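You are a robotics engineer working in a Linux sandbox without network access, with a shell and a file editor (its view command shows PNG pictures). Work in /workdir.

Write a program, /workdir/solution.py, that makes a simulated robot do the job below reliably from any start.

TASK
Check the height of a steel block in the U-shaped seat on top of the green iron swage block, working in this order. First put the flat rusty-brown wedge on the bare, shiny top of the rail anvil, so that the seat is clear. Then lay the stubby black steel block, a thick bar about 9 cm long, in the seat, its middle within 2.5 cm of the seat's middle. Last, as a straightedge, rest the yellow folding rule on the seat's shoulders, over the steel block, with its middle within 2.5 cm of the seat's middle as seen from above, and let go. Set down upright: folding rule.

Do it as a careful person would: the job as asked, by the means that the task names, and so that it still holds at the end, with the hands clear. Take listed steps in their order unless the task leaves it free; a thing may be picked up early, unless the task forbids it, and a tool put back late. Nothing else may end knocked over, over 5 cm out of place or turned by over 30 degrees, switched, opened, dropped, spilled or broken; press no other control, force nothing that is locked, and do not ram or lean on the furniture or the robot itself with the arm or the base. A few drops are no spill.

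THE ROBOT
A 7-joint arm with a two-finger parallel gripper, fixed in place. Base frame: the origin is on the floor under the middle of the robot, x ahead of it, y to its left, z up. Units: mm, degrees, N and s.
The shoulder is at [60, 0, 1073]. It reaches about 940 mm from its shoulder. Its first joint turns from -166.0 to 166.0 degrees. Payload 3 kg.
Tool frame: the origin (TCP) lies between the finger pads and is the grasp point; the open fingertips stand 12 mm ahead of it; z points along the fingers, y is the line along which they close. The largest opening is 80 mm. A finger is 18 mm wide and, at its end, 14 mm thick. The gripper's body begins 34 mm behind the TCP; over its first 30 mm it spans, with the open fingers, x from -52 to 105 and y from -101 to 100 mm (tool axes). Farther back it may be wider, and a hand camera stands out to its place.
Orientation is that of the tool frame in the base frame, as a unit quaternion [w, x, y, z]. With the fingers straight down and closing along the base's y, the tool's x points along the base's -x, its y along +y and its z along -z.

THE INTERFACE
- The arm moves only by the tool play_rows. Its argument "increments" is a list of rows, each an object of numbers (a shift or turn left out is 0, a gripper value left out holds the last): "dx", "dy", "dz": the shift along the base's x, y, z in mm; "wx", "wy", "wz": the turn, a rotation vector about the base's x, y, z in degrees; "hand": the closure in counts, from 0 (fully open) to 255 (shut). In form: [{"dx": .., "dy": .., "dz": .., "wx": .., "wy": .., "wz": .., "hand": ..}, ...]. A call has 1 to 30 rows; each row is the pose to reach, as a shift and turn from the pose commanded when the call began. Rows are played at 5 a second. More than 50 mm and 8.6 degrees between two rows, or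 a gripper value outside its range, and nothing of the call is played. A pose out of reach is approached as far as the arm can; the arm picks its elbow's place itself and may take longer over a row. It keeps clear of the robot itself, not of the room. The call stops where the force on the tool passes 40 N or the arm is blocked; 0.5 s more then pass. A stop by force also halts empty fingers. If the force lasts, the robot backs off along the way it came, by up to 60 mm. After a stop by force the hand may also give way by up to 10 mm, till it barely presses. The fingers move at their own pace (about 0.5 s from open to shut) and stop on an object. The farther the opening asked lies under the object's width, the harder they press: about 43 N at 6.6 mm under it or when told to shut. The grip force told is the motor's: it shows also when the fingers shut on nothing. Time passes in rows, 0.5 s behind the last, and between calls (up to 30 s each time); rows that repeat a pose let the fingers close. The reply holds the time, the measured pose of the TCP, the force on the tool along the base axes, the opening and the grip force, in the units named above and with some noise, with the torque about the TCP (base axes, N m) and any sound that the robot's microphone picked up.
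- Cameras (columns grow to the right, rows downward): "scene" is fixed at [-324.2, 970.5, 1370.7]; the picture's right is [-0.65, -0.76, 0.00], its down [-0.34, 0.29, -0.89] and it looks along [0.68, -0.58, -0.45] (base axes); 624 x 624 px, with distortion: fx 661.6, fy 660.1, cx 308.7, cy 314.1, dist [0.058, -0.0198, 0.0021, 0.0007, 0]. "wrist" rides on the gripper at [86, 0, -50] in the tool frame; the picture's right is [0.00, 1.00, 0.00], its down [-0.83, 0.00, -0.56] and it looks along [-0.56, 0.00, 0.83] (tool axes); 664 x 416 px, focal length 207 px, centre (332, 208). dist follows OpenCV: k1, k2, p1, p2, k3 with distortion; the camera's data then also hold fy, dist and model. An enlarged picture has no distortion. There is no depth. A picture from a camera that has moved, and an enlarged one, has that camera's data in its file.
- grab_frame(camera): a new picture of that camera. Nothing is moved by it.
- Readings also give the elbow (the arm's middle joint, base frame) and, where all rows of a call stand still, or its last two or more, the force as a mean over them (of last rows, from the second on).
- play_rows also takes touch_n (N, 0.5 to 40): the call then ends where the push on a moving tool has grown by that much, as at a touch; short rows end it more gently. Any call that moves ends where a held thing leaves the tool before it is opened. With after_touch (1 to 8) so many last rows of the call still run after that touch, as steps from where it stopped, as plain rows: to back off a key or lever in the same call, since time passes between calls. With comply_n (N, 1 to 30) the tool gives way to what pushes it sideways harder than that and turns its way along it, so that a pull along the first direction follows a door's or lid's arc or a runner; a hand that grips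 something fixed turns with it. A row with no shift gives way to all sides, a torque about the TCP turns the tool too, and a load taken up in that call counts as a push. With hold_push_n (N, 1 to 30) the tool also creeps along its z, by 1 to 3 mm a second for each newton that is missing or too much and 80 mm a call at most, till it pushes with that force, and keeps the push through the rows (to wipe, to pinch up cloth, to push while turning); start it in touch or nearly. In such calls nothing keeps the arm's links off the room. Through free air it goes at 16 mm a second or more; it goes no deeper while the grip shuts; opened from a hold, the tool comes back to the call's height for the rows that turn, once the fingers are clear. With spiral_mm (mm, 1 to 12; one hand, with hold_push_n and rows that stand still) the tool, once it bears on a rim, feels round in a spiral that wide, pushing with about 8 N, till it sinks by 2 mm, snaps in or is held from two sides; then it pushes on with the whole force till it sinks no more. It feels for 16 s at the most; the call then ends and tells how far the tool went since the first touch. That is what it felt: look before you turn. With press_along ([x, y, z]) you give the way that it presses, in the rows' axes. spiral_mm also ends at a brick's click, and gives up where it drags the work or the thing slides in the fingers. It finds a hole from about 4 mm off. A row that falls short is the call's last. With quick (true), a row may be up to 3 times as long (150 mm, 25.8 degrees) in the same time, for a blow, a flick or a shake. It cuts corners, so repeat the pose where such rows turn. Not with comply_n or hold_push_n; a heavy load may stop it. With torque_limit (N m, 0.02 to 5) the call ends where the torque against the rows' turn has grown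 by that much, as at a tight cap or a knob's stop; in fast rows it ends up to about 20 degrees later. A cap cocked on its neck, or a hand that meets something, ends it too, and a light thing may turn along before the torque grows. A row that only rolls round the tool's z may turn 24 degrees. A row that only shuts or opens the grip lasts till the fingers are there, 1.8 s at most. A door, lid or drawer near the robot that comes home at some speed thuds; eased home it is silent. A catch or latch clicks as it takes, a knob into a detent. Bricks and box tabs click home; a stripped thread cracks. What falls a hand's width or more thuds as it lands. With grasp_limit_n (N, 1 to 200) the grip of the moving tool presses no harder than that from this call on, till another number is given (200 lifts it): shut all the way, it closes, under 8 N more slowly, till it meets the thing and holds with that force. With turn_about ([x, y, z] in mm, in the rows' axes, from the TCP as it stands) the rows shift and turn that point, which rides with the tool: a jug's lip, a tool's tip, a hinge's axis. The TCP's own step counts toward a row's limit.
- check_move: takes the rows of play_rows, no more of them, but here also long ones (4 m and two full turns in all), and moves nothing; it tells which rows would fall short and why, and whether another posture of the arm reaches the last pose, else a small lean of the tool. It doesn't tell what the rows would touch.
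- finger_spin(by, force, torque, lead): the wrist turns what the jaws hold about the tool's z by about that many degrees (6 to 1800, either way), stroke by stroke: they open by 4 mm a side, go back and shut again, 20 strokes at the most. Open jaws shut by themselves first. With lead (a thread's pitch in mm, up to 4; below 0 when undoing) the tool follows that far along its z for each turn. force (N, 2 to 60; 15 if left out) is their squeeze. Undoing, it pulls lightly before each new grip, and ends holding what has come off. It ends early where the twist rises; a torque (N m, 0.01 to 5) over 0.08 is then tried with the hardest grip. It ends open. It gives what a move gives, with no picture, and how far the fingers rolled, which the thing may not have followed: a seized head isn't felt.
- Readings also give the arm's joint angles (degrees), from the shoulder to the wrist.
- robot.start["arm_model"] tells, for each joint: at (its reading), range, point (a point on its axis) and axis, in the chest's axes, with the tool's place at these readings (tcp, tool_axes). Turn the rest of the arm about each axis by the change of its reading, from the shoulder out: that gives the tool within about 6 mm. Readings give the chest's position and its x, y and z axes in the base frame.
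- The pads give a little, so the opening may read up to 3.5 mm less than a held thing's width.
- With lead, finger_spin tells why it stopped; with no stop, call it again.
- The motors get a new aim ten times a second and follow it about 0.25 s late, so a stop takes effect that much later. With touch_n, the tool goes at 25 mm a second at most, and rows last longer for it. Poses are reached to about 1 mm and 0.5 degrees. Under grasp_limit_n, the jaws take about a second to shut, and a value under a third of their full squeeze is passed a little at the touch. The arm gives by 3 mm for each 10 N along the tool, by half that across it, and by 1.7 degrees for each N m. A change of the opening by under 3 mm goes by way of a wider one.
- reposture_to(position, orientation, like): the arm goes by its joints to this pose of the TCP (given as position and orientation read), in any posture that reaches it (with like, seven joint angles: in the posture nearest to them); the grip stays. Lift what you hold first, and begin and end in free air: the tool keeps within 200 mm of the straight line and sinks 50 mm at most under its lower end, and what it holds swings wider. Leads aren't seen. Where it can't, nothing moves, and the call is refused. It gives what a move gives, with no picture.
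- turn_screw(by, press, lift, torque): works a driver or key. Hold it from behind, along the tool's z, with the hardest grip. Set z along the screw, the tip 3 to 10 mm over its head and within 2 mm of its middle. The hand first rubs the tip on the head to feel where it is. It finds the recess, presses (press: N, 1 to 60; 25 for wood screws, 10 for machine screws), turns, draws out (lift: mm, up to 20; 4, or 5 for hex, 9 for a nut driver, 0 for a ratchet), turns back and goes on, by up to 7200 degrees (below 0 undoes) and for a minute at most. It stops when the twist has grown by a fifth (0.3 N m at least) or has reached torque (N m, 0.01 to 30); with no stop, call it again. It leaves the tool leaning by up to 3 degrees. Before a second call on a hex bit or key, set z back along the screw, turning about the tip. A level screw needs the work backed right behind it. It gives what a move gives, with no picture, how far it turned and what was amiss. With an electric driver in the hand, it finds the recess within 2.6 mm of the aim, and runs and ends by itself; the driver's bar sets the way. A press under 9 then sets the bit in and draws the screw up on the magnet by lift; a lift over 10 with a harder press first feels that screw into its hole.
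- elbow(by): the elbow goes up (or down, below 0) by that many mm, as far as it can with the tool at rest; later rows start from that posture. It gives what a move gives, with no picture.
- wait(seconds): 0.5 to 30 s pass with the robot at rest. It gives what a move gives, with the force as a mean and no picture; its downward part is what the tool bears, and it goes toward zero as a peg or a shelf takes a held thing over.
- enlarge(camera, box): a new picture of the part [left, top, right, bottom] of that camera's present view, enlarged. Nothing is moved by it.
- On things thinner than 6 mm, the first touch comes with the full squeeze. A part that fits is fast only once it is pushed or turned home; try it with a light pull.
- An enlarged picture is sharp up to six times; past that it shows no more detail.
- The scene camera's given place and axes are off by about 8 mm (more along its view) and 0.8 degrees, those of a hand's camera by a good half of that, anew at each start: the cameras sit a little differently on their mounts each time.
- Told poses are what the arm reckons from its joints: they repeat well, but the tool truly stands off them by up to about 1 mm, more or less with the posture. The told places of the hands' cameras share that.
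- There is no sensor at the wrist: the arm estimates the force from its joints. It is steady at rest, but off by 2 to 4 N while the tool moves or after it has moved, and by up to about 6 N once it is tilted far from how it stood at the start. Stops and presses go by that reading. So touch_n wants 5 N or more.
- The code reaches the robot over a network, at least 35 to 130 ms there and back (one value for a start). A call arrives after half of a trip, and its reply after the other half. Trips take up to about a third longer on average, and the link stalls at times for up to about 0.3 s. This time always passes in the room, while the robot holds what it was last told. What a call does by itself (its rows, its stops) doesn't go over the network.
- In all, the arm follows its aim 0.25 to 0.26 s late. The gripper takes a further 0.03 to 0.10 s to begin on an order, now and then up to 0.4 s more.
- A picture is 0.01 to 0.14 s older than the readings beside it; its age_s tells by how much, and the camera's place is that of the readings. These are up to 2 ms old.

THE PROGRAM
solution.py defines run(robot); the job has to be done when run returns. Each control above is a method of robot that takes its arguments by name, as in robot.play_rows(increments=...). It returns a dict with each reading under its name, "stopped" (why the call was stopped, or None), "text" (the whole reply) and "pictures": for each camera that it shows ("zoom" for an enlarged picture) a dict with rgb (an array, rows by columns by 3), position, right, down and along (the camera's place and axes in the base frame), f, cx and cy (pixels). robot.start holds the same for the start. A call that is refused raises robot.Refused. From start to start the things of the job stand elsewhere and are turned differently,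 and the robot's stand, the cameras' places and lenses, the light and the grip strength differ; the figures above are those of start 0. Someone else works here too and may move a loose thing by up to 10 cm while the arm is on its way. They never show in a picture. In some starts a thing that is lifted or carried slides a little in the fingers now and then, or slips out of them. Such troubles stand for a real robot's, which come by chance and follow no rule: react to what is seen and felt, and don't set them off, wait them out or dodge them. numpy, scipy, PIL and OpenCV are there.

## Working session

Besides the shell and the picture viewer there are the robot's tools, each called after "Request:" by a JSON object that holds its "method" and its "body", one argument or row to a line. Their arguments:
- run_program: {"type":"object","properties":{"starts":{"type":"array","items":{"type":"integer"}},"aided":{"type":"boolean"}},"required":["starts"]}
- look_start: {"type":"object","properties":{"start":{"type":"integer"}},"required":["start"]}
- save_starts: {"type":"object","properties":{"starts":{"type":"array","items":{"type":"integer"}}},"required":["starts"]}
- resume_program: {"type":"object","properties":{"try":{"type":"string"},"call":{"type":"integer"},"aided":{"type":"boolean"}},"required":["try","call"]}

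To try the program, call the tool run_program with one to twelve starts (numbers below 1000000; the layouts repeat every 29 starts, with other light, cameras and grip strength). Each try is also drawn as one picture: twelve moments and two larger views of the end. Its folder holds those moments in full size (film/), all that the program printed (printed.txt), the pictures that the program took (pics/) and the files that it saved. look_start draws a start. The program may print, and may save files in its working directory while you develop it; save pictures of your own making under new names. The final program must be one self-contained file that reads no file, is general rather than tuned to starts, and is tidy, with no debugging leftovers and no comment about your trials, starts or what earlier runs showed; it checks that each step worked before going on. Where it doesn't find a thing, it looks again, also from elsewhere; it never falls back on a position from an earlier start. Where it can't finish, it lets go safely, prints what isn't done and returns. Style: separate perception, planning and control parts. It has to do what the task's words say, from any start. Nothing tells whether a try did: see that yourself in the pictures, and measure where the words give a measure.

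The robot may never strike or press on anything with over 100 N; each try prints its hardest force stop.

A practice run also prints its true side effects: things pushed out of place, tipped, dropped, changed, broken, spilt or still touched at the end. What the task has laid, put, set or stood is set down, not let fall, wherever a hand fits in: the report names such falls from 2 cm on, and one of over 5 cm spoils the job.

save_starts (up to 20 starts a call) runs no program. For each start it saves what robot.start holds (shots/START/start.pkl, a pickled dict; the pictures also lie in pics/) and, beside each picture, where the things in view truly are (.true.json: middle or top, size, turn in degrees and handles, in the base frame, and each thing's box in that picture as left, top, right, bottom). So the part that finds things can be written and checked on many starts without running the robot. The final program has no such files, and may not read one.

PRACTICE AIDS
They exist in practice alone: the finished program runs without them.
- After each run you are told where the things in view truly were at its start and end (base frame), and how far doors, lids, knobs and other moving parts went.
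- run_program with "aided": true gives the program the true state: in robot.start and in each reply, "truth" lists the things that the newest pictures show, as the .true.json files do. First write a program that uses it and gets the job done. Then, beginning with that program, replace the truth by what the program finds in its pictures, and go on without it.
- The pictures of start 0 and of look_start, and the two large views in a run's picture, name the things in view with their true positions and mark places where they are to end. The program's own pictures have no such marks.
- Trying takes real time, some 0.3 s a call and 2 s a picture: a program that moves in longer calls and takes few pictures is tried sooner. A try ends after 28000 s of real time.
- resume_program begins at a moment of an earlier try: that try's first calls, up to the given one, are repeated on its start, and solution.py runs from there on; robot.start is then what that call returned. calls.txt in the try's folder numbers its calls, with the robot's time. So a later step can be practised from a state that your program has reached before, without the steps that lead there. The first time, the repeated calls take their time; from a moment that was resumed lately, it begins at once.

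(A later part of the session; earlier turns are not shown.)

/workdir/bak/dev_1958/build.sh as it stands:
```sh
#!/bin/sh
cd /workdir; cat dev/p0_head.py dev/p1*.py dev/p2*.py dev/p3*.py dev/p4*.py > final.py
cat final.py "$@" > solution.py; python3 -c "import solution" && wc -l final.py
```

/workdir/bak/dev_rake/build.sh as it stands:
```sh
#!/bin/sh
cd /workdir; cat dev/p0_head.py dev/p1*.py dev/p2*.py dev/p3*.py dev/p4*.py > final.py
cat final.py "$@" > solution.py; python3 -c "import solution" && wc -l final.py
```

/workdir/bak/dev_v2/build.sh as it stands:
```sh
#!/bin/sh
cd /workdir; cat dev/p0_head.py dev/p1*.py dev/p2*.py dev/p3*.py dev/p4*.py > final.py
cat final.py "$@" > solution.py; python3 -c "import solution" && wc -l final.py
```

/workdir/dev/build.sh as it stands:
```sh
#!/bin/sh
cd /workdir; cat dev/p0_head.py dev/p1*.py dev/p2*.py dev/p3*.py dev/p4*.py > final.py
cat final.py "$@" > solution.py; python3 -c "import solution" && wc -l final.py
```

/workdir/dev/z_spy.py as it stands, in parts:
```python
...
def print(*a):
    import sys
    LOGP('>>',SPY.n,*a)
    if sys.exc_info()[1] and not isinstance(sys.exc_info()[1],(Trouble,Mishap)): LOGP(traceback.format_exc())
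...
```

```bash
cd /workdir && cmp solution.py runs/036_start1119/solution.py && echo "solution.py = tested version" && cp solution.py bak/solution_v4.py && python3 - <<'E'
import numpy as np
D={1116:((585,194),(592,188),(582,191),(736,354),(732,354)),1145:((584,195),(594,186),(582,190),(736,354),(733,353)),
1102:((241,515),(250,516),(240,512),(235,735),(234,734)),1105:((409,-347),(410,-361),(404,-347),(629,-341),(627,-340)),
1108:((241,515),(248,516),(241,511),(235,735),(232,735)),1111:((480,-205),(481,-216),(467,-206),(700,-200),(697,-197)),
1114:((485,44),(495,35),(481,41),(636,204),(631,203)),1119:((311,445),(325,445),(303,447),(306,665),(303,661)),
1122:((409,-347),(410,-360),(405,-348),(629,-341),(626,-341)),1125:((480,-205),(481,-218),(476,-205),(700,-199),(697,-198)),
1128:((241,515),(251,516),(240,511),(235,735),(232,734)),1130:((382,445),(394,445),(382,439),(376,665),(373,663))}
for k,v in D.items():
    s,b,r,a,w=map(np.array,v); print(k,'bar %.0f rule %.0f wedge %.0f'%tuple(np.linalg.norm(x) for x in (b-s,r-s,w-a)))
E
grep -c slipped runs/036_*/printed.txt; ls runs/036_start1119/film; ls runs/036_start1119/pics | wc -l
```

```text
solution.py = tested version
1116 bar 9 rule 4 wedge 4
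1145 bar 13 rule 5 wedge 3
1102 bar 9 rule 3 wedge 1
1105 bar 14 rule 5 wedge 2
1108 bar 7 rule 4 wedge 3
1111 bar 11 rule 13 wedge 4
1114 bar 13 rule 5 wedge 5
1119 bar 14 rule 8 wedge 5
1122 bar 13 rule 4 wedge 3
1125 bar 13 rule 4 wedge 3
1128 bar 10 rule 4 wedge 3
1130 bar 12 rule 6 wedge 4
runs/036_start1102/printed.txt:0
runs/036_start1105/printed.txt:0
runs/036_start1108/printed.txt:2
runs/036_start1111/printed.txt:2
runs/036_start1114/printed.txt:0
runs/036_start1116/printed.txt:1
runs/036_start1119/printed.txt:6
runs/036_start1122/printed.txt:0
runs/036_start1125/printed.txt:0
runs/036_start1128/printed.txt:1
runs/036_start1130/printed.txt:0
runs/036_start1145/printed.txt:1
00_0s.png
01_36s.png
02_63s.png
03_107s.png
04_149s.png
05_230s.png
06_290s.png
07_406s.png
08_521s.png
09_717s.png
10_846s.png
11_960s.png
556
```

View /workdir/runs/036_start1119/film.png

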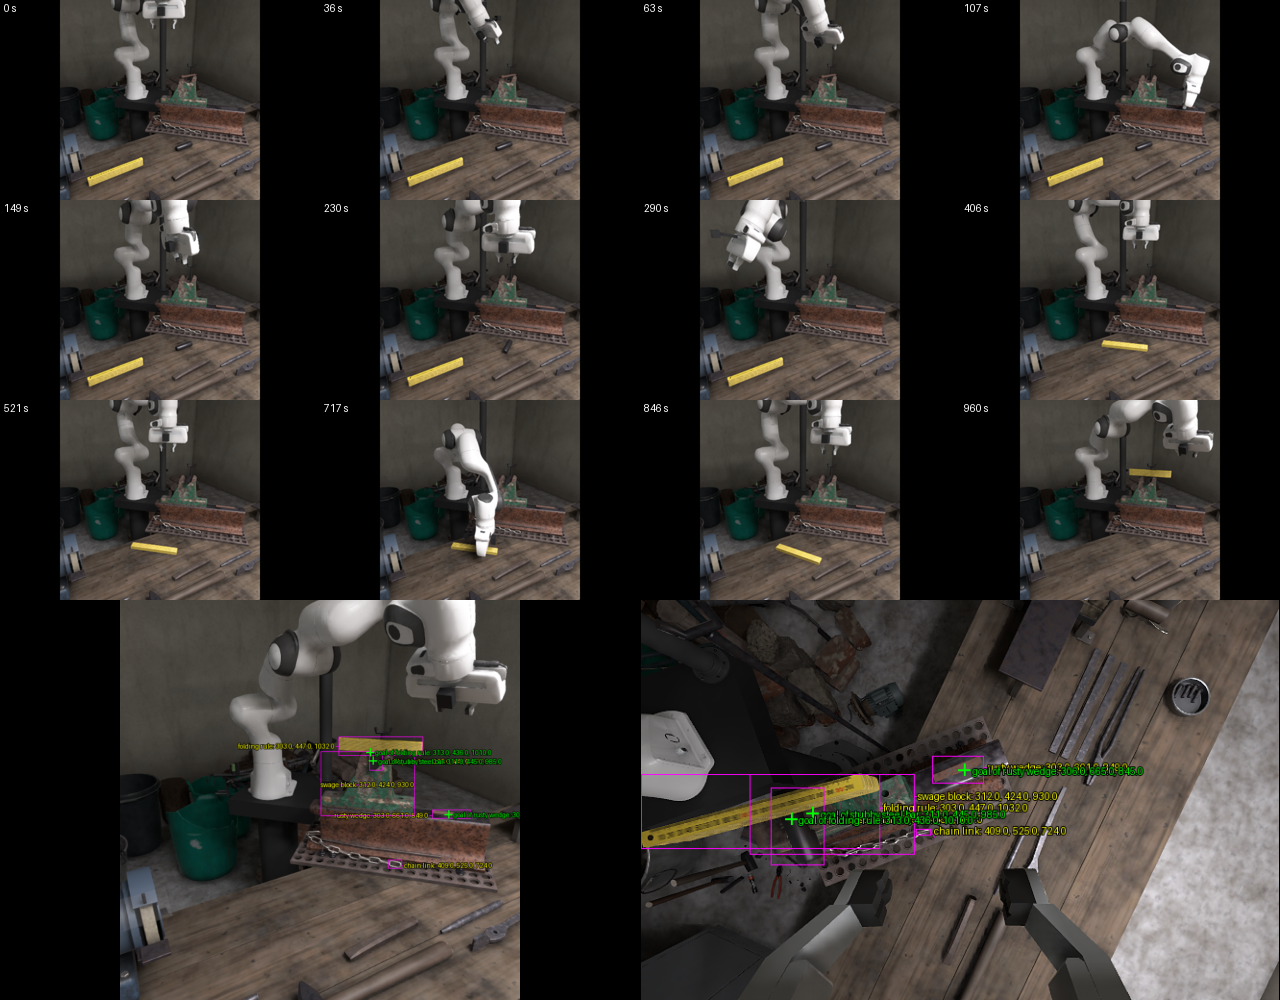

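```bash
cd /workdir && for d in runs/0*; do n=$(cat $d/printed.txt $d/log.txt 2>/dev/null | grep -c 'slipped'); sq=$(grep -c 'def squeeze' $d/solution.py 2>/dev/null); echo "$(basename $d | sed 's/_start/ /') $n $sq"; done | awk '{k=$1; s[k]=s[k]" "$2":"$3; q[k]=$4} END{for(k in s) print k, "limited="q[k], s[k]}' | sort; grep -n "weight" solution.py; grep -n "^WEDGE\|^BAR\|^RULE" -A1 solution.py
```

```text
002 limited=0  1:0
003 limited=0  3:0
004 limited=0  0:0 1:0 11:0 14:0 15:0 16:0 2:0 4:0 5:0 9:0
005 limited=0  14:0 4:0
006 limited=0  4:0
007 limited=0  4:0
008 limited=0  29:0 31:1 32:0 34:0 35:0 38:0 40:0 41:0 44:2 46:1 47:0 48:1
009 limited=0  46:0
010 limited=0  46:0
011 limited=0  58:0 60:0 61:0 62:0 64:0 65:0 67:0 68:0 70:0 72:0 73:0 75:0
012 limited=0  32:3 4:0 46:1
013 limited=0  87:1 89:1 96:1
014 limited=0  101:1 87:1 90:1 96:1 99:0
015 limited=0  101:0
017 limited=0  101:1 116:0 118:0 119:2 120:4 121:1 125:1 127:1 131:1 134:0 135:0 99:0
018 limited=0  101:0
019 limited=0  101:0
020 limited=1  101:3 119:1 120:2 121:1 125:3 131:2 31:1 32:0 44:1 46:2
021 limited=1  101:1 119:4 120:1 125:3 131:2 145:0 148:2 152:0 157:1 161:0 31:1 46:0
022 limited=1  174:3 176:3 177:1 178:3 179:3 183:3 185:3 186:3 189:2 191:2
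023 limited=1  203:0 204:0 206:0 208:0 209:0 210:0 211:0 213:0 214:1 215:0 219:0 221:0
024 limited=1  232:0 233:0 234:1 236:1 237:0 239:2 240:0 242:0 244:0 247:0 249:0 250:0
025 limited=1  20:0 21:0 22:0 23:0 24:0 25:0 26:1 27:0 28:0
026 limited=1  26:0
027 limited=1  261:2 263:5 266:2 271:2
028 limited=1  262:3 267:3 273:3 281:3
029 limited=1  1003:0 1017:0 1029:0 1036:0 1040:0 1041:2 1042:0 1051:3 1066:0 1078:0 1084:4 1099:0
030 limited=0  1029:0
031 limited=0  1029:0
032 limited=0  1029:0
033 limited=0  1029:0
034 limited=0  1029:0
035 limited=0  1029:0
036 limited=1  1102:0 1105:0 1108:2 1111:2 1114:0 1116:1 1119:6 1122:0 1125:0 1128:1 1130:0 1145:1
431:    def __init__(self, name, size, weight, shade, corners=None):
432:        self.name, self.size, self.weight, self.shade = name, np.array(size, float), weight, shade
576:            weights = clarity * np.exp(-0.5 * (distances / spread) ** 2)
577:            offsets = weights @ distances / (weights.sum(1) + 1e-6)
578:            trust = 0.4 / spread * np.sqrt(weights.sum(1) / (weights.sum(1) + 0.3))
1099:        """A force that is ample for the weight and its lever; more would fling a slipping thing."""
1100:        return self.thing.weight * (10 + float(np.linalg.norm(self.held.position[:2])) / 2.5)
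466:WEDGE = Thing("wedge", (100, 18, 6), 0.9, rustiness)
467:BAR = Thing("steel block", (92, 26, 26), 3.8, blackness,
468-            barrel([(-46, 11.3), (-40, 12.8), (40, 12.8), (46, 11.3)]))
469:RULE = Thing("folding rule", (235, 16.5, 34), 1.0, yellowness)
470-
```

```bash
cd /workdir && printf '\n\nGrip.squeeze = lambda self: 200\n' > dev/z_hard.py && dev/build.sh dev/z_hard.py
```

```text
1633 final.py
```

Request:
{"method": "run_program", "body": {
  "starts": [1119,1108,1111,1116,1084,1051],
  "aided": true
}}

```text
start 1119: the program ran to its end; ended at 274 s after 164 calls; force stops 0; side effects: none; picture: runs/037_start1119/film.png
truly, at the start (base frame, mm): rusty wedge middle [311.0, 445.0, 1019.0], turned 135.0 degrees; anvil face top [306.0, 665.0, 845.0], turned 92.0 degrees; stubby steel bar middle [547.0, 471.0, 718.0], turned 135.0 degrees; swage groove top [311.0, 445.0, 985.0], turned 92.0 degrees; folding rule middle [792.0, 226.0, 722.0], turned 135.0 degrees; swage block middle [312.0, 424.0, 931.0], turned 92.0 degrees
truly, at the end (base frame, mm): rusty wedge middle [303.0, 660.0, 849.0], turned 92.0 degrees; anvil face top [306.0, 665.0, 845.0], turned 92.0 degrees; stubby steel bar middle [325.0, 445.0, 997.0], turned -178.0 degrees; swage groove top [311.0, 445.0, 985.0], turned 92.0 degrees; folding rule middle [310.0, 437.0, 1032.0], turned 92.0 degrees; swage block middle [312.0, 424.0, 930.0], turned 92.0 degrees
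truly, parts that move: chain link turns from 0 (shut) to 80 (open) degrees: 0 at the start, 0 to 0 on the way, 0 at the end; chain link turns from 0 (shut) to 80 (open) degrees: -3.7 at the start, -3.7 to -3.7 on the way, -3.7 at the end; chain link turns from 0 (shut) to 80 (open) degrees: 2 at the start, 2 to 2 on the way, 2 at the end; chain link turns from 0 (shut) to 80 (open) degrees: -6.9 at the start, -6.9 to -6.9 on the way, -6.9 at the end; chain link turns from 0 (shut) to 80 (open) degrees: 5.3 at the start, 5.3 to 5.3 on the way, 5.3 at the end; chain link turns from 0 (shut) to 80 (open) degrees: 2 at the start, 2 to 2 on the way, 2 at the end; chain link turns from 0 (shut) to 80 (open) degrees: -5 at the start, -5 to -5 on the way, -5 at the end; chain link turns from 0 (shut) to 80 (open) degrees: 2.5 at the start, 2.5 to 2.5 on the way, 2.5 at the end
Done.

start 1108: the program ran to its end; ended at 345 s after 212 calls; force stops 0; side effects: none; picture: runs/037_start1108/film.png
truly, at the start (base frame, mm): rusty wedge middle [240.0, 516.0, 1019.0], turned 135.0 degrees; anvil face top [235.0, 735.0, 845.0], turned 92.0 degrees; stubby steel bar middle [477.0, 542.0, 718.0], turned 135.0 degrees; swage groove top [241.0, 515.0, 985.0], turned 92.0 degrees; folding rule middle [721.0, 297.0, 722.0], turned 135.0 degrees; swage block middle [241.0, 494.0, 931.0], turned 92.0 degrees
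truly, at the end (base frame, mm): rusty wedge middle [233.0, 734.0, 849.0], turned 91.0 degrees; anvil face top [235.0, 735.0, 845.0], turned 92.0 degrees; stubby steel bar middle [250.0, 516.0, 997.0], turned -178.0 degrees; swage groove top [241.0, 515.0, 985.0], turned 92.0 degrees; folding rule middle [240.0, 510.0, 1032.0], turned 92.0 degrees; swage block middle [241.0, 494.0, 930.0], turned 92.0 degrees
truly, parts that move: chain link turns from 0 (shut) to 80 (open) degrees: 2 at the start, 2 to 2 on the way, 2 at the end; chain link turns from 0 (shut) to 80 (open) degrees: -1 at the start, -1 to -1 on the way, -1 at the end; chain link turns from 0 (shut) to 80 (open) degrees: 5.3 at the start, 5.3 to 5.3 on the way, 5.3 at the end; chain link turns from 0 (shut) to 80 (open) degrees: -6.9 at the start, -6.9 to -6.9 on the way, -6.9 at the end; chain link turns from 0 (shut) to 80 (open) degrees: 1.7 at the start, 1.7 to 1.7 on the way, 1.7 at the end; chain link turns from 0 (shut) to 80 (open) degrees: 2.5 at the start, 2.5 to 2.5 on the way, 2.5 at the end; chain link turns from 0 (shut) to 80 (open) degrees: -5 at the start, -5 to -5 on the way, -5 at the end; chain link turns from 0 (shut) to 80 (open) degrees: 2 at the start, 2 to 2 on the way, 2 at the end
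The steel block: it slipped out of the fingers.
Done.

start 1111: the program ran to its end; ended at 267 s after 205 calls; force stops 0; side effects: rusty wedge on the floor; rusty wedge was dropped, not set down; picture: runs/037_start1111/film.png
truly, at the start (base frame, mm): rusty wedge middle [480.0, -205.0, 1019.0], turned 45.0 degrees; anvil face top [700.0, -200.0, 845.0], turned 2.0 degrees; stubby steel bar middle [506.0, -441.0, 718.0], turned 45.0 degrees; swage groove top [480.0, -205.0, 985.0], turned 2.0 degrees; folding rule middle [261.0, -686.0, 722.0], turned 45.0 degrees; swage block middle [459.0, -206.0, 931.0], turned 2.0 degrees
truly, at the end (base frame, mm): rusty wedge middle [239.0, 28.0, 4.0], turned 130.0 degrees; anvil face top [700.0, -200.0, 845.0], turned 2.0 degrees; stubby steel bar middle [506.0, -441.0, 718.0], turned 45.0 degrees; swage groove top [480.0, -205.0, 985.0], turned 2.0 degrees; folding rule middle [261.0, -686.0, 722.0], turned 45.0 degrees; swage block middle [459.0, -206.0, 931.0], turned 2.0 degrees
truly, parts that move: chain link turns from 0 (shut) to 80 (open) degrees: 2 at the start, 2 to 2 on the way, 2 at the end; chain link turns from 0 (shut) to 80 (open) degrees: 2 at the start, 2 to 2 on the way, 2 at the end; chain link turns from 0 (shut) to 80 (open) degrees: -5 at the start, -5 to -5 on the way, -5 at the end; chain link turns from 0 (shut) to 80 (open) degrees: -0.8 at the start, -0.8 to -0.8 on the way, -0.8 at the end; chain link turns from 0 (shut) to 80 (open) degrees: 2.5 at the start, 2.5 to 2.5 on the way, 2.5 at the end; chain link turns from 0 (shut) to 80 (open) degrees: -3.7 at the start, -3.7 to -3.7 on the way, -3.7 at the end; chain link turns from 0 (shut) to 80 (open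) degrees: 1.7 at the start, 1.7 to 1.7 on the way, 1.7 at the end; chain link turns from 0 (shut) to 80 (open) degrees: -1 at the start, -1 to -1 on the way, -1 at the end
The wedge: it slipped out of the fingers.
Stopped: the wedge wasn't found.
Not done: put the wedge on the rail anvil; lay the steel block in the seat; rest the folding rule upright on the seat's shoulders.

start 1116: the program ran to its end; ended at 925 s after 587 calls; force stops 0; side effects: chain link was changed; chain link was changed; picture: runs/037_start1116/film.png
truly, at the start (base frame, mm): rusty wedge middle [585.0, 195.0, 1019.0], turned 90.0 degrees; anvil face top [736.0, 354.0, 845.0], turned 47.0 degrees; stubby steel bar middle [770.0, 46.0, 718.0], turned 90.0 degrees; swage groove top [585.0, 194.0, 985.0], turned 47.0 degrees; folding rule middle [770.0, -300.0, 722.0], turned 90.0 degrees; swage block middle [570.0, 179.0, 931.0], turned 47.0 degrees; chain link middle [485.0, 43.0, 752.0], turned to 2.0 degrees (shut 0.0, open 80.0)
truly, at the end (base frame, mm): rusty wedge middle [732.0, 354.0, 849.0], turned 45.0 degrees; anvil face top [736.0, 354.0, 845.0], turned 47.0 degrees; stubby steel bar middle [590.0, 189.0, 997.0], turned 137.0 degrees; swage groove top [585.0, 194.0, 985.0], turned 47.0 degrees; folding rule middle [571.0, 191.0, 1032.0], turned 52.0 degrees; swage block middle [570.0, 179.0, 930.0], turned 47.0 degrees
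truly, parts that move: chain link turns from 0 (shut) to 80 (open) degrees: 2 at the start, -28.5 to 4.1 on the way, 0.2 at the end; chain link turns from 0 (shut) to 80 (open) degrees: 2 at the start, 2 to 7.7 on the way, 6.4 at the end; chain link turns from 0 (shut) to 80 (open) degrees: -6.9 at the start, -6.9 to -6.9 on the way, -6.9 at the end; chain link turns from 0 (shut) to 80 (open) degrees: 5.3 at the start, 5.3 to 5.3 on the way, 5.3 at the end; chain link turns from 0 (shut) to 80 (open) degrees: -1 at the start, -1 to -1 on the way, -1 at the end; chain link turns from 0 (shut) to 80 (open) degrees: 0 at the start, 0 to 0 on the way, 0 at the end; chain link turns from 0 (shut) to 80 (open) degrees: -3.7 at the start, -3.7 to -3.7 on the way, -3.7 at the end; chain link turns from 0 (shut) to 80 (open) degrees: 2 at the start, 2 to 2 on the way, 2 at the end
The folding rule: it slipped out of the fingers.
The folding rule: it slipped out of the fingers.
The folding rule: the fingers didn't get hold of it.
The folding rule: the fingers didn't get hold of it.
The folding rule: it slipped out of the fingers.
The folding rule: the fingers didn't get hold of it.
The folding rule: the fingers didn't get hold of it.
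The folding rule: it slipped out of the fingers.
Done.

start 1084: the program ran to its end; ended at 457 s after 272 calls; force stops 0; side effects: none; picture: runs/037_start1084/film.png
truly, at the start (base frame, mm): rusty wedge middle [485.0, 95.0, 1019.0], turned 90.0 degrees; anvil face top [636.0, 254.0, 845.0], turned 47.0 degrees; stubby steel bar middle [670.0, -54.0, 718.0], turned 90.0 degrees; swage groove top [485.0, 94.0, 985.0], turned 47.0 degrees; folding rule middle [670.0, -400.0, 722.0], turned 90.0 degrees; swage block middle [470.0, 79.0, 931.0], turned 47.0 degrees
truly, at the end (base frame, mm): rusty wedge middle [633.0, 253.0, 849.0], turned 47.0 degrees; anvil face top [636.0, 254.0, 845.0], turned 47.0 degrees; stubby steel bar middle [492.0, 87.0, 997.0], turned 136.0 degrees; swage groove top [485.0, 94.0, 985.0], turned 47.0 degrees; folding rule middle [483.0, 91.0, 1032.0], turned -133.0 degrees; swage block middle [470.0, 79.0, 930.0], turned 47.0 degrees
truly, parts that move: chain link turns from 0 (shut) to 80 (open) degrees: 2 at the start, 2 to 2 on the way, 2 at the end; chain link turns from 0 (shut) to 80 (open) degrees: -6.9 at the start, -6.9 to -6.9 on the way, -6.9 at the end; chain link turns from 0 (shut) to 80 (open) degrees: 5.3 at the start, 5.3 to 5.3 on the way, 5.3 at the end; chain link turns from 0 (shut) to 80 (open) degrees: -1 at the start, -1 to -1 on the way, -1 at the end; chain link turns from 0 (shut) to 80 (open) degrees: 2 at the start, 0 to 2 on the way, 0 at the end; chain link turns from 0 (shut) to 80 (open) degrees: 0 at the start, 0 to 0 on the way, 0 at the end; chain link turns from 0 (shut) to 80 (open) degrees: -3.7 at the start, -3.7 to -3.7 on the way, -3.7 at the end;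 chain link turns from 0 (shut) to 80 (open) degrees: 2 at the start, 2 to 2 on the way, 2 at the end
The steel block: it slipped out of the fingers.
The steel block: it slipped out of the fingers.
Done.

start 1051: the program ran to its end; ended at 285 s after 164 calls; force stops 0; side effects: none; picture: runs/037_start1051/film.png
truly, at the start (base frame, mm): rusty wedge middle [346.0, 480.0, 1019.0], turned 135.0 degrees; anvil face top [341.0, 700.0, 845.0], turned 92.0 degrees; stubby steel bar middle [583.0, 506.0, 718.0], turned 135.0 degrees; swage groove top [347.0, 480.0, 985.0], turned 92.0 degrees; folding rule middle [827.0, 262.0, 722.0], turned 135.0 degrees; swage block middle [347.0, 459.0, 931.0], turned 92.0 degrees
truly, at the end (base frame, mm): rusty wedge middle [338.0, 701.0, 849.0], turned 92.0 degrees; anvil face top [341.0, 700.0, 845.0], turned 92.0 degrees; stubby steel bar middle [359.0, 481.0, 997.0], turned -178.0 degrees; swage groove top [347.0, 480.0, 985.0], turned 92.0 degrees; folding rule middle [346.0, 477.0, 1032.0], turned 92.0 degrees; swage block middle [347.0, 459.0, 930.0], turned 92.0 degrees
truly, parts that move: chain link turns from 0 (shut) to 80 (open) degrees: 2 at the start, 2 to 2 on the way, 2 at the end; chain link turns from 0 (shut) to 80 (open) degrees: -1 at the start, -1 to -1 on the way, -1 at the end; chain link turns from 0 (shut) to 80 (open) degrees: 5.3 at the start, 5.3 to 5.3 on the way, 5.3 at the end; chain link turns from 0 (shut) to 80 (open) degrees: -6.9 at the start, -6.9 to -6.9 on the way, -6.9 at the end; chain link turns from 0 (shut) to 80 (open) degrees: 2 at the start, 0 to 2 on the way, 0 at the end; chain link turns from 0 (shut) to 80 (open) degrees: 0 at the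 start, 0 to 0 on the way, 0 at the end; chain link turns from 0 (shut) to 80 (open) degrees: -3.7 at the start, -3.7 to -3.7 on the way, -3.7 at the end; chain link turns from 0 (shut) to 80 (open) degrees: -5 at the start, -5 to -5 on the way, -5 at the end
Done.
```

```bash
cd /workdir && dev/build.sh && cmp solution.py bak/solution_v4.py && echo restored
```

```text
1633 final.py
restored
```

```bash
cd /workdir && cmp solution.py runs/036_start1119/solution.py && echo "solution.py = version of batch 036" && grep -n "open(\|pickle\|truth\|SPY\|#" solution.py | grep -v -- "-----" ; ls runs | grep -c "start2[0-9][0-9][0-9]$"
```

```text
solution.py = version of batch 036
36:# Geometry
138:# Perception
670:# Planning
676:    # Along the forearm back from the wrist, to its side, and radius.
679:    # In the tool's axes, and radius: wrist, gripper body and camera.
1162:# Control
1418:# The job
0
```

Request:
{"method": "run_program", "body": {
  "starts": [2003,2005,2008,2011,2013,2016,2018,2020,2022,2024,2026,2028]
}}

```text
start 2003: the program ran to its end; ended at 450 s after 257 calls; force stops 0; side effects: none; picture: runs/038_start2003/film.png
truly, at the start (base frame, mm): rusty wedge middle [382.0, 374.0, 1019.0], turned 135.0 degrees; anvil face top [376.0, 594.0, 845.0], turned 92.0 degrees; stubby steel bar middle [618.0, 400.0, 718.0], turned 135.0 degrees; swage groove top [382.0, 374.0, 985.0], turned 92.0 degrees; folding rule middle [863.0, 156.0, 722.0], turned 135.0 degrees; swage block middle [383.0, 353.0, 931.0], turned 92.0 degrees
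truly, at the end (base frame, mm): rusty wedge middle [373.0, 590.0, 849.0], turned 92.0 degrees; anvil face top [376.0, 594.0, 845.0], turned 92.0 degrees; stubby steel bar middle [395.0, 374.0, 997.0], turned -178.0 degrees; swage groove top [382.0, 374.0, 985.0], turned 92.0 degrees; folding rule middle [382.0, 370.0, 1032.0], turned 92.0 degrees; swage block middle [383.0, 353.0, 930.0], turned 92.0 degrees
truly, parts that move: chain link turns from 0 (shut) to 80 (open) degrees: 2 at the start, 2 to 2 on the way, 2 at the end; chain link turns from 0 (shut) to 80 (open) degrees: 1.7 at the start, 1.7 to 1.7 on the way, 1.7 at the end; chain link turns from 0 (shut) to 80 (open) degrees: -1 at the start, -1 to -1 on the way, -1 at the end; chain link turns from 0 (shut) to 80 (open) degrees: 2.5 at the start, 2.5 to 2.5 on the way, 2.5 at the end; chain link turns from 0 (shut) to 80 (open) degrees: -5 at the start, -5 to -5 on the way, -5 at the end; chain link turns from 0 (shut) to 80 (open) degrees: 2 at the start, 2 to 2 on the way, 2 at the end; chain link turns from 0 (shut) to 80 (open) degrees: 5.3 at the start, 5.3 to 5.3 on the way, 5.3 at the end; chain link turns from 0 (shut) to 80 (open) degrees: -6.9 at the start, -6.9 to -6.9 on the way, -6.9 at the end
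The steel block: it slipped out of the fingers.
The steel block: it slipped out of the fingers.
Done.

start 2005: the program ran to its end; ended at 277 s after 164 calls; force stops 0; side effects: none; picture: runs/038_start2005/film.png
truly, at the start (base frame, mm): rusty wedge middle [311.0, 445.0, 1019.0], turned 135.0 degrees; anvil face top [306.0, 665.0, 845.0], turned 92.0 degrees; stubby steel bar middle [547.0, 471.0, 718.0], turned 135.0 degrees; swage groove top [311.0, 445.0, 985.0], turned 92.0 degrees; folding rule middle [792.0, 226.0, 722.0], turned 135.0 degrees; swage block middle [312.0, 424.0, 931.0], turned 92.0 degrees
truly, at the end (base frame, mm): rusty wedge middle [304.0, 662.0, 849.0], turned 92.0 degrees; anvil face top [306.0, 665.0, 845.0], turned 92.0 degrees; stubby steel bar middle [325.0, 445.0, 997.0], turned -178.0 degrees; swage groove top [311.0, 445.0, 985.0], turned 92.0 degrees; folding rule middle [312.0, 440.0, 1032.0], turned 92.0 degrees; swage block middle [312.0, 424.0, 930.0], turned 92.0 degrees
truly, parts that move: chain link turns from 0 (shut) to 80 (open) degrees: 2 at the start, 2 to 2 on the way, 2 at the end; chain link turns from 0 (shut) to 80 (open) degrees: -6.9 at the start, -6.9 to -6.9 on the way, -6.9 at the end; chain link turns from 0 (shut) to 80 (open) degrees: 5.3 at the start, 5.3 to 5.3 on the way, 5.3 at the end; chain link turns from 0 (shut) to 80 (open) degrees: -1 at the start, -1 to -1 on the way, -1 at the end; chain link turns from 0 (shut) to 80 (open) degrees: 2 at the start, 2 to 2 on the way, 2 at the end; chain link turns from 0 (shut) to 80 (open) degrees: 0 at the start, 0 to 0 on the way, 0 at the end; chain link turns from 0 (shut) to 80 (open) degrees: -3.7 at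 the start, -3.7 to -3.7 on the way, -3.7 at the end; chain link turns from 0 (shut) to 80 (open) degrees: 2 at the start, 2 to 2 on the way, 2 at the end
Done.

start 2008: the program ran to its end; ended at 345 s after 196 calls; force stops 0; side effects: none; picture: runs/038_start2008/film.png
truly, at the start (base frame, mm): rusty wedge middle [346.0, 480.0, 1019.0], turned 135.0 degrees; anvil face top [341.0, 700.0, 845.0], turned 92.0 degrees; stubby steel bar middle [583.0, 506.0, 718.0], turned 135.0 degrees; folding rule middle [827.0, 262.0, 722.0], turned 135.0 degrees; swage block middle [347.0, 459.0, 931.0], turned 92.0 degrees
truly, at the end (base frame, mm): rusty wedge middle [339.0, 699.0, 849.0], turned 93.0 degrees; anvil face top [341.0, 700.0, 845.0], turned 92.0 degrees; stubby steel bar middle [358.0, 481.0, 997.0], turned -178.0 degrees; swage groove top [347.0, 480.0, 985.0], turned 92.0 degrees; folding rule middle [346.0, 475.0, 1032.0], turned 92.0 degrees; swage block middle [347.0, 459.0, 930.0], turned 92.0 degrees
truly, parts that move: chain link turns from 0 (shut) to 80 (open) degrees: 2 at the start, 2 to 2 on the way, 2 at the end; chain link turns from 0 (shut) to 80 (open) degrees: -1 at the start, -1 to -1 on the way, -1 at the end; chain link turns from 0 (shut) to 80 (open) degrees: 5.3 at the start, 5.3 to 5.3 on the way, 5.3 at the end; chain link turns from 0 (shut) to 80 (open) degrees: -6.9 at the start, -6.9 to -6.9 on the way, -6.9 at the end; chain link turns from 0 (shut) to 80 (open) degrees: 2 at the start, 0 to 2 on the way, 2 at the end; chain link turns from 0 (shut) to 80 (open) degrees: 0 at the start, 0 to 0 on the way, 0 at the end; chain link turns from 0 (shut) to 80 (open) degrees: -3.7 at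 the start, -3.7 to -3.7 on the way, -3.7 at the end; chain link turns from 0 (shut) to 80 (open) degrees: 2 at the start, 2 to 2 on the way, 2 at the end
The steel block: it no longer lies where it was seen.
Done.

start 2011: the program ran to its end; ended at 336 s after 195 calls; force stops 0; side effects: none; picture: runs/038_start2011/film.png
truly, at the start (base frame, mm): rusty wedge middle [480.0, -205.0, 1019.0], turned 45.0 degrees; anvil face top [700.0, -199.0, 845.0], turned 2.0 degrees; stubby steel bar middle [506.0, -441.0, 718.0], turned 45.0 degrees; swage groove top [480.0, -205.0, 985.0], turned 2.0 degrees; folding rule middle [262.0, -686.0, 722.0], turned 45.0 degrees; swage block middle [459.0, -206.0, 931.0], turned 2.0 degrees
truly, at the end (base frame, mm): rusty wedge middle [696.0, -197.0, 849.0], turned 2.0 degrees; anvil face top [700.0, -199.0, 845.0], turned 2.0 degrees; stubby steel bar middle [481.0, -218.0, 997.0], turned 92.0 degrees; swage groove top [480.0, -205.0, 985.0], turned 2.0 degrees; folding rule middle [476.0, -205.0, 1032.0], turned 2.0 degrees; swage block middle [459.0, -206.0, 930.0], turned 2.0 degrees
truly, parts that move: chain link turns from 0 (shut) to 80 (open) degrees: 0 at the start, 0 to 2 on the way, 0 at the end; chain link turns from 0 (shut) to 80 (open) degrees: 2 at the start, 2 to 2 on the way, 2 at the end; chain link turns from 0 (shut) to 80 (open) degrees: -5 at the start, -5 to -5 on the way, -5 at the end; chain link turns from 0 (shut) to 80 (open) degrees: -0.8 at the start, -0.8 to -0.8 on the way, -0.8 at the end; chain link turns from 0 (shut) to 80 (open) degrees: 2.5 at the start, 2.5 to 2.5 on the way, 2.5 at the end; chain link turns from 0 (shut) to 80 (open) degrees: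 1.7 at the start, 1.7 to 1.7 on the way, 1.7 at the end; chain link turns from 0 (shut) to 80 (open) degrees: -3.7 at the start, -3.7 to -3.7 on the way, -3.7 at the end; chain link turns from 0 (shut) to 80 (open) degrees: 2 at the start, 2 to 2 on the way, 2 at the end
The steel block: it no longer lies where it was seen.
Done.

start 2013: the program ran to its end; ended at 624 s after 384 calls; force stops 0; side effects: none; picture: runs/038_start2013/film.png
truly, at the start (base frame, mm): rusty wedge middle [485.0, 45.0, 1019.0], turned 90.0 degrees; anvil face top [636.0, 204.0, 845.0], turned 47.0 degrees; stubby steel bar middle [670.0, -104.0, 718.0], turned 90.0 degrees; swage groove top [485.0, 45.0, 985.0], turned 47.0 degrees; folding rule middle [670.0, -450.0, 722.0], turned 90.0 degrees; swage block middle [470.0, 29.0, 931.0], turned 47.0 degrees; chain link middle [385.0, -120.0, 746.0], turned to -6.9 degrees (shut 0.0, open 80.0); chain link middle [443.0, -100.0, 738.0], turned to -1.0 degrees (shut 0.0, open 80.0)
truly, at the end (base frame, mm): rusty wedge middle [631.0, 207.0, 849.0], turned 49.0 degrees; anvil face top [636.0, 204.0, 845.0], turned 47.0 degrees; stubby steel bar middle [493.0, 37.0, 997.0], turned -43.0 degrees; swage groove top [485.0, 45.0, 985.0], turned 47.0 degrees; folding rule middle [473.0, 40.0, 1032.0], turned -130.0 degrees; swage block middle [470.0, 29.0, 930.0], turned 47.0 degrees
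truly, parts that move: chain link turns from 0 (shut) to 80 (open) degrees: -6.9 at the start, -6.9 to -6.9 on the way, -6.9 at the end; chain link turns from 0 (shut) to 80 (open) degrees: -1 at the start, -1 to -1 on the way, -1 at the end; chain link turns from 0 (shut) to 80 (open) degrees: 1.7 at the start, 1.7 to 1.7 on the way, 1.7 at the end; chain link turns from 0 (shut) to 80 (open) degrees: 2.5 at the start, 2.5 to 2.5 on the way, 2.5 at the end; chain link turns from 0 (shut) to 80 (open) degrees: -5 at the start, -5 to -5 on the way, -5 at the end; chain link turns from 0 (shut) to 80 (open) degrees: 2 at the start, 2 to 2 on the way, 2 at the end; chain link turns from 0 (shut) to 80 (open) degrees: -0.8 at the start, -0.8 to -0.8 on the way, -0.8 at the end; chain link turns from 0 (shut) to 80 (open) degrees: -3.7 at the start, -3.7 to -3.7 on the way, -3.7 at the end
The steel block: it doesn't lie in its place.
The folding rule: it slipped out of the fingers.
The folding rule: it slipped out of the fingers.
Done.

start 2016: the program ran to its end; ended at 296 s after 177 calls; force stops 0; side effects: none; picture: runs/038_start2016/film.png
truly, at the start (base frame, mm): rusty wedge middle [382.0, 445.0, 1019.0], turned 135.0 degrees; anvil face top [376.0, 665.0, 845.0], turned 92.0 degrees; stubby steel bar middle [618.0, 471.0, 718.0], turned 135.0 degrees; swage groove top [382.0, 445.0, 985.0], turned 92.0 degrees; folding rule middle [863.0, 226.0, 722.0], turned 135.0 degrees; swage block middle [383.0, 424.0, 931.0], turned 92.0 degrees
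truly, at the end (base frame, mm): rusty wedge middle [375.0, 664.0, 849.0], turned 92.0 degrees; anvil face top [376.0, 665.0, 845.0], turned 92.0 degrees; stubby steel bar middle [395.0, 445.0, 997.0], turned -178.0 degrees; swage groove top [382.0, 445.0, 985.0], turned 92.0 degrees; folding rule middle [384.0, 442.0, 1032.0], turned 92.0 degrees; swage block middle [383.0, 424.0, 930.0], turned 92.0 degrees
truly, parts that move: chain link turns from 0 (shut) to 80 (open) degrees: -6.9 at the start, -6.9 to -6.9 on the way, -6.9 at the end; chain link turns from 0 (shut) to 80 (open) degrees: 5.3 at the start, 5.3 to 5.3 on the way, 5.3 at the end; chain link turns from 0 (shut) to 80 (open) degrees: -1 at the start, -1 to -1 on the way, -1 at the end; chain link turns from 0 (shut) to 80 (open) degrees: 2 at the start, 2 to 2 on the way, 2 at the end; chain link turns from 0 (shut) to 80 (open) degrees: 2 at the start, 2 to 2 on the way, 2 at the end; chain link turns from 0 (shut) to 80 (open) degrees: 0 at the start, 0 to 0 on the way, 0 at the end; chain link turns from 0 (shut) to 80 (open) degrees: -3.7 at the start, -3.7 to -3.7 on the way, -3.7 at the end; chain link turns from 0 (shut) to 80 (open) degrees: 2 at the start, 2 to 2 on the way, 2 at the end
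Done.

start 2018: the program ran to its end; ended at 402 s after 247 calls; force stops 0; side effects: none; picture: runs/038_start2018/film.png
truly, at the start (base frame, mm): rusty wedge middle [311.0, 445.0, 1019.0], turned 135.0 degrees; anvil face top [306.0, 665.0, 845.0], turned 92.0 degrees; stubby steel bar middle [547.0, 471.0, 718.0], turned 135.0 degrees; swage groove top [311.0, 445.0, 985.0], turned 92.0 degrees; folding rule middle [792.0, 226.0, 722.0], turned 135.0 degrees; swage block middle [312.0, 424.0, 931.0], turned 92.0 degrees
truly, at the end (base frame, mm): rusty wedge middle [303.0, 662.0, 849.0], turned 92.0 degrees; anvil face top [306.0, 665.0, 845.0], turned 92.0 degrees; stubby steel bar middle [318.0, 445.0, 997.0], turned -178.0 degrees; swage groove top [311.0, 445.0, 985.0], turned 92.0 degrees; folding rule middle [312.0, 441.0, 1032.0], turned 92.0 degrees; swage block middle [312.0, 424.0, 930.0], turned 92.0 degrees
truly, parts that move: chain link turns from 0 (shut) to 80 (open) degrees: 2 at the start, 2 to 2 on the way, 2 at the end; chain link turns from 0 (shut) to 80 (open) degrees: -6.9 at the start, -6.9 to -6.9 on the way, -6.9 at the end; chain link turns from 0 (shut) to 80 (open) degrees: 5.3 at the start, 5.3 to 5.3 on the way, 5.3 at the end; chain link turns from 0 (shut) to 80 (open) degrees: -1 at the start, -1 to -1 on the way, -1 at the end; chain link turns from 0 (shut) to 80 (open) degrees: -1 at the start, -1 to 2 on the way, 2 at the end; chain link turns from 0 (shut) to 80 (open) degrees: 0 at the start, 0 to 0 on the way, 0 at the end; chain link turns from 0 (shut) to 80 (open) degrees: -3.7 at the start, -3.7 to -3.7 on the way, -3.7 at the end; chain link turns from 0 (shut) to 80 (open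) degrees: 2 at the start, 2 to 2 on the way, 2 at the end
The folding rule: it slipped out of the fingers.
Done.

start 2020: the program ran to its end; ended at 332 s after 196 calls; force stops 0; side effects: none; picture: runs/038_start2020/film.png
truly, at the start (base frame, mm): rusty wedge middle [382.0, 445.0, 1019.0], turned 135.0 degrees; anvil face top [376.0, 665.0, 845.0], turned 92.0 degrees; stubby steel bar middle [618.0, 471.0, 718.0], turned 135.0 degrees; swage groove top [382.0, 445.0, 985.0], turned 92.0 degrees; folding rule middle [863.0, 226.0, 722.0], turned 135.0 degrees; swage block middle [383.0, 424.0, 931.0], turned 92.0 degrees
truly, at the end (base frame, mm): rusty wedge middle [374.0, 664.0, 849.0], turned 92.0 degrees; anvil face top [376.0, 665.0, 845.0], turned 92.0 degrees; stubby steel bar middle [396.0, 445.0, 997.0], turned -178.0 degrees; swage groove top [382.0, 445.0, 985.0], turned 92.0 degrees; folding rule middle [382.0, 442.0, 1032.0], turned 92.0 degrees; swage block middle [383.0, 424.0, 930.0], turned 92.0 degrees
truly, parts that move: chain link turns from 0 (shut) to 80 (open) degrees: 0 at the start, 0 to 0 on the way, 0 at the end; chain link turns from 0 (shut) to 80 (open) degrees: -3.7 at the start, -3.7 to -3.7 on the way, -3.7 at the end; chain link turns from 0 (shut) to 80 (open) degrees: 2 at the start, 2 to 2 on the way, 2 at the end; chain link turns from 0 (shut) to 80 (open) degrees: -6.9 at the start, -6.9 to -6.9 on the way, -6.9 at the end; chain link turns from 0 (shut) to 80 (open) degrees: 5.3 at the start, 5.3 to 5.3 on the way, 5.3 at the end; chain link turns from 0 (shut) to 80 (open) degrees: -1 at the start, -1 to -1 on the way, -1 at the end; chain link turns from 0 (shut) to 80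 (open) degrees: 2 at the start, 2 to 2 on the way, 2 at the end; chain link turns from 0 (shut) to 80 (open) degrees: -5 at the start, -5 to -5 on the way, -5 at the end
The steel block: it no longer lies where it was seen.
Done.

start 2022: the program ran to its end; ended at 299 s after 164 calls; force stops 0; side effects: none; picture: runs/038_start2022/film.png
truly, at the start (base frame, mm): rusty wedge middle [485.0, 145.0, 1019.0], turned 90.0 degrees; anvil face top [636.0, 304.0, 845.0], turned 47.0 degrees; stubby steel bar middle [670.0, -4.0, 718.0], turned 90.0 degrees; swage groove top [485.0, 144.0, 985.0], turned 47.0 degrees; folding rule middle [670.0, -350.0, 722.0], turned 90.0 degrees; swage block middle [470.0, 129.0, 931.0], turned 47.0 degrees
truly, at the end (base frame, mm): rusty wedge middle [633.0, 303.0, 849.0], turned 47.0 degrees; anvil face top [636.0, 304.0, 845.0], turned 47.0 degrees; stubby steel bar middle [494.0, 135.0, 997.0], turned 137.0 degrees; swage groove top [485.0, 144.0, 985.0], turned 47.0 degrees; folding rule middle [481.0, 141.0, 1032.0], turned 47.0 degrees; swage block middle [470.0, 129.0, 930.0], turned 47.0 degrees
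truly, parts that move: chain link turns from 0 (shut) to 80 (open) degrees: 0 at the start, 0 to 0 on the way, 0 at the end; chain link turns from 0 (shut) to 80 (open) degrees: -3.7 at the start, -3.7 to -3.7 on the way, -3.7 at the end; chain link turns from 0 (shut) to 80 (open) degrees: 2 at the start, 2 to 2 on the way, 2 at the end; chain link turns from 0 (shut) to 80 (open) degrees: 5.3 at the start, 5.3 to 5.3 on the way, 5.3 at the end; chain link turns from 0 (shut) to 80 (open) degrees: -1 at the start, -1 to -1 on the way, -1 at the end; chain link turns from 0 (shut) to 80 (open) degrees: -6.9 at the start, -6.9 to -6.9 on the way, -6.9 at the end; chain link turns from 0 (shut) to 80 (open) degrees: 2 at the start, 2 to 2 on the way, 2 at the end; chain link turns from 0 (shut) to 80 (open) degrees: -5 at the start, -5 to -5 on the way, -5 at the end
Done.

start 2024: the program ran to its end; ended at 282 s after 165 calls; force stops 1, the hardest at 40 N; side effects: none; picture: runs/038_start2024/film.png
truly, at the start (base frame, mm): rusty wedge middle [480.0, -205.0, 1019.0], turned 45.0 degrees; anvil face top [700.0, -200.0, 845.0], turned 2.0 degrees; stubby steel bar middle [506.0, -441.0, 718.0], turned 45.0 degrees; swage groove top [480.0, -205.0, 985.0], turned 2.0 degrees; folding rule middle [261.0, -686.0, 722.0], turned 45.0 degrees; swage block middle [459.0, -206.0, 931.0], turned 2.0 degrees
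truly, at the end (base frame, mm): rusty wedge middle [698.0, -198.0, 849.0], turned 2.0 degrees; anvil face top [700.0, -200.0, 845.0], turned 2.0 degrees; stubby steel bar middle [481.0, -219.0, 997.0], turned 92.0 degrees; swage groove top [480.0, -205.0, 985.0], turned 2.0 degrees; folding rule middle [477.0, -206.0, 1032.0], turned 2.0 degrees; swage block middle [459.0, -206.0, 930.0], turned 2.0 degrees
truly, parts that move: chain link turns from 0 (shut) to 80 (open) degrees: 2 at the start, 2 to 2 on the way, 2 at the end; chain link turns from 0 (shut) to 80 (open) degrees: -6.9 at the start, -6.9 to -6.9 on the way, -6.9 at the end; chain link turns from 0 (shut) to 80 (open) degrees: 5.3 at the start, 5.3 to 5.3 on the way, 5.3 at the end; chain link turns from 0 (shut) to 80 (open) degrees: -1 at the start, -1 to -1 on the way, -1 at the end; chain link turns from 0 (shut) to 80 (open) degrees: 1.7 at the start, 1.7 to 1.7 on the way, 1.7 at the end; chain link turns from 0 (shut) to 80 (open) degrees: 2 at the start, 2 to 2 on the way, 2 at the end; chain link turns from 0 (shut) to 80 (open) degrees: 2 at the start, 2 to 2 on the way, 2 at the end; chain link turns from 0 (shut) to 80 (open) degrees: -5 at the start, -5 to -5 on the way, -5 at the end
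Done.

start 2026: the program ran to its end; ended at 361 s after 214 calls; force stops 0; side effects: none; picture: runs/038_start2026/film.png
truly, at the start (base frame, mm): rusty wedge middle [346.0, 480.0, 1019.0], turned 135.0 degrees; anvil face top [341.0, 700.0, 845.0], turned 92.0 degrees; stubby steel bar middle [583.0, 506.0, 718.0], turned 135.0 degrees; swage groove top [347.0, 480.0, 985.0], turned 92.0 degrees; folding rule middle [827.0, 262.0, 722.0], turned 135.0 degrees; swage block middle [347.0, 459.0, 931.0], turned 92.0 degrees
truly, at the end (base frame, mm): rusty wedge middle [340.0, 698.0, 849.0], turned 92.0 degrees; anvil face top [341.0, 700.0, 845.0], turned 92.0 degrees; stubby steel bar middle [360.0, 481.0, 997.0], turned -177.0 degrees; swage groove top [347.0, 480.0, 985.0], turned 92.0 degrees; folding rule middle [347.0, 475.0, 1032.0], turned 92.0 degrees; swage block middle [347.0, 459.0, 930.0], turned 92.0 degrees
truly, parts that move: chain link turns from 0 (shut) to 80 (open) degrees: 2 at the start, 2 to 2 on the way, 2 at the end; chain link turns from 0 (shut) to 80 (open) degrees: -1 at the start, -1 to -1 on the way, -1 at the end; chain link turns from 0 (shut) to 80 (open) degrees: 5.3 at the start, 5.3 to 5.3 on the way, 5.3 at the end; chain link turns from 0 (shut) to 80 (open) degrees: -6.9 at the start, -6.9 to -6.9 on the way, -6.9 at the end; chain link turns from 0 (shut) to 80 (open) degrees: 2 at the start, 2 to 2 on the way, 2 at the end; chain link turns from 0 (shut) to 80 (open) degrees: 0 at the start, 0 to 0 on the way, 0 at the end; chain link turns from 0 (shut) to 80 (open) degrees: -3.7 at the start, -3.7 to -3.7 on the way, -3.7 at the end; chain link turns from 0 (shut) to 80 (open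) degrees: 2 at the start, 2 to 2 on the way, 2 at the end
The steel block: the fingers didn't get hold of it.
Done.

start 2028: the program ran to its end; ended at 623 s after 403 calls; force stops 0; side effects: none; picture: runs/038_start2028/film.png
truly, at the start (base frame, mm): rusty wedge middle [311.0, 516.0, 1019.0], turned 135.0 degrees; anvil face top [306.0, 735.0, 845.0], turned 92.0 degrees; stubby steel bar middle [547.0, 542.0, 718.0], turned 135.0 degrees; swage groove top [311.0, 515.0, 985.0], turned 92.0 degrees; folding rule middle [792.0, 297.0, 722.0], turned 135.0 degrees; swage block middle [312.0, 494.0, 931.0], turned 92.0 degrees
truly, at the end (base frame, mm): rusty wedge middle [303.0, 735.0, 849.0], turned 92.0 degrees; anvil face top [306.0, 735.0, 845.0], turned 92.0 degrees; stubby steel bar middle [325.0, 516.0, 997.0], turned -178.0 degrees; swage groove top [311.0, 515.0, 985.0], turned 92.0 degrees; folding rule middle [298.0, 496.0, 1031.0], turned 101.0 degrees; swage block middle [312.0, 494.0, 930.0], turned 92.0 degrees; chain link middle [409.0, 596.0, 724.0], turned to 0.0 degrees (shut 0.0, open 80.0); chain link middle [407.0, 567.0, 724.0], turned to -3.7 degrees (shut 0.0, open 80.0)
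truly, parts that move: chain link turns from 0 (shut) to 80 (open) degrees: 2 at the start, 2 to 2 on the way, 2 at the end; chain link turns from 0 (shut) to 80 (open) degrees: -6.9 at the start, -6.9 to -6.9 on the way, -6.9 at the end; chain link turns from 0 (shut) to 80 (open) degrees: -1 at the start, -1 to -1 on the way, -1 at the end; chain link turns from 0 (shut) to 80 (open) degrees: 5.3 at the start, 5.3 to 5.3 on the way, 5.3 at the end; chain link turns from 0 (shut) to 80 (open) degrees: 2 at the start, -1 to 2 on the way, -1 at the end; chain link turns from 0 (shut) to 80 (open) degrees: 0 at the start, 0 to 0 on the way, 0 at the end; chain link turns from 0 (shut) to 80 (open) degrees: -3.7 at the start, -3.7 to -3.7 on the way, -3.7 at the end; chain link turns from 0 (shut) to 80 (open) degrees: 2 at the start, 2 to 2 on the way, 2 at the end
The folding rule: it slipped out of the fingers.
The folding rule: it slipped out of the fingers.
The folding rule: it slipped out of the fingers.
Done.
```

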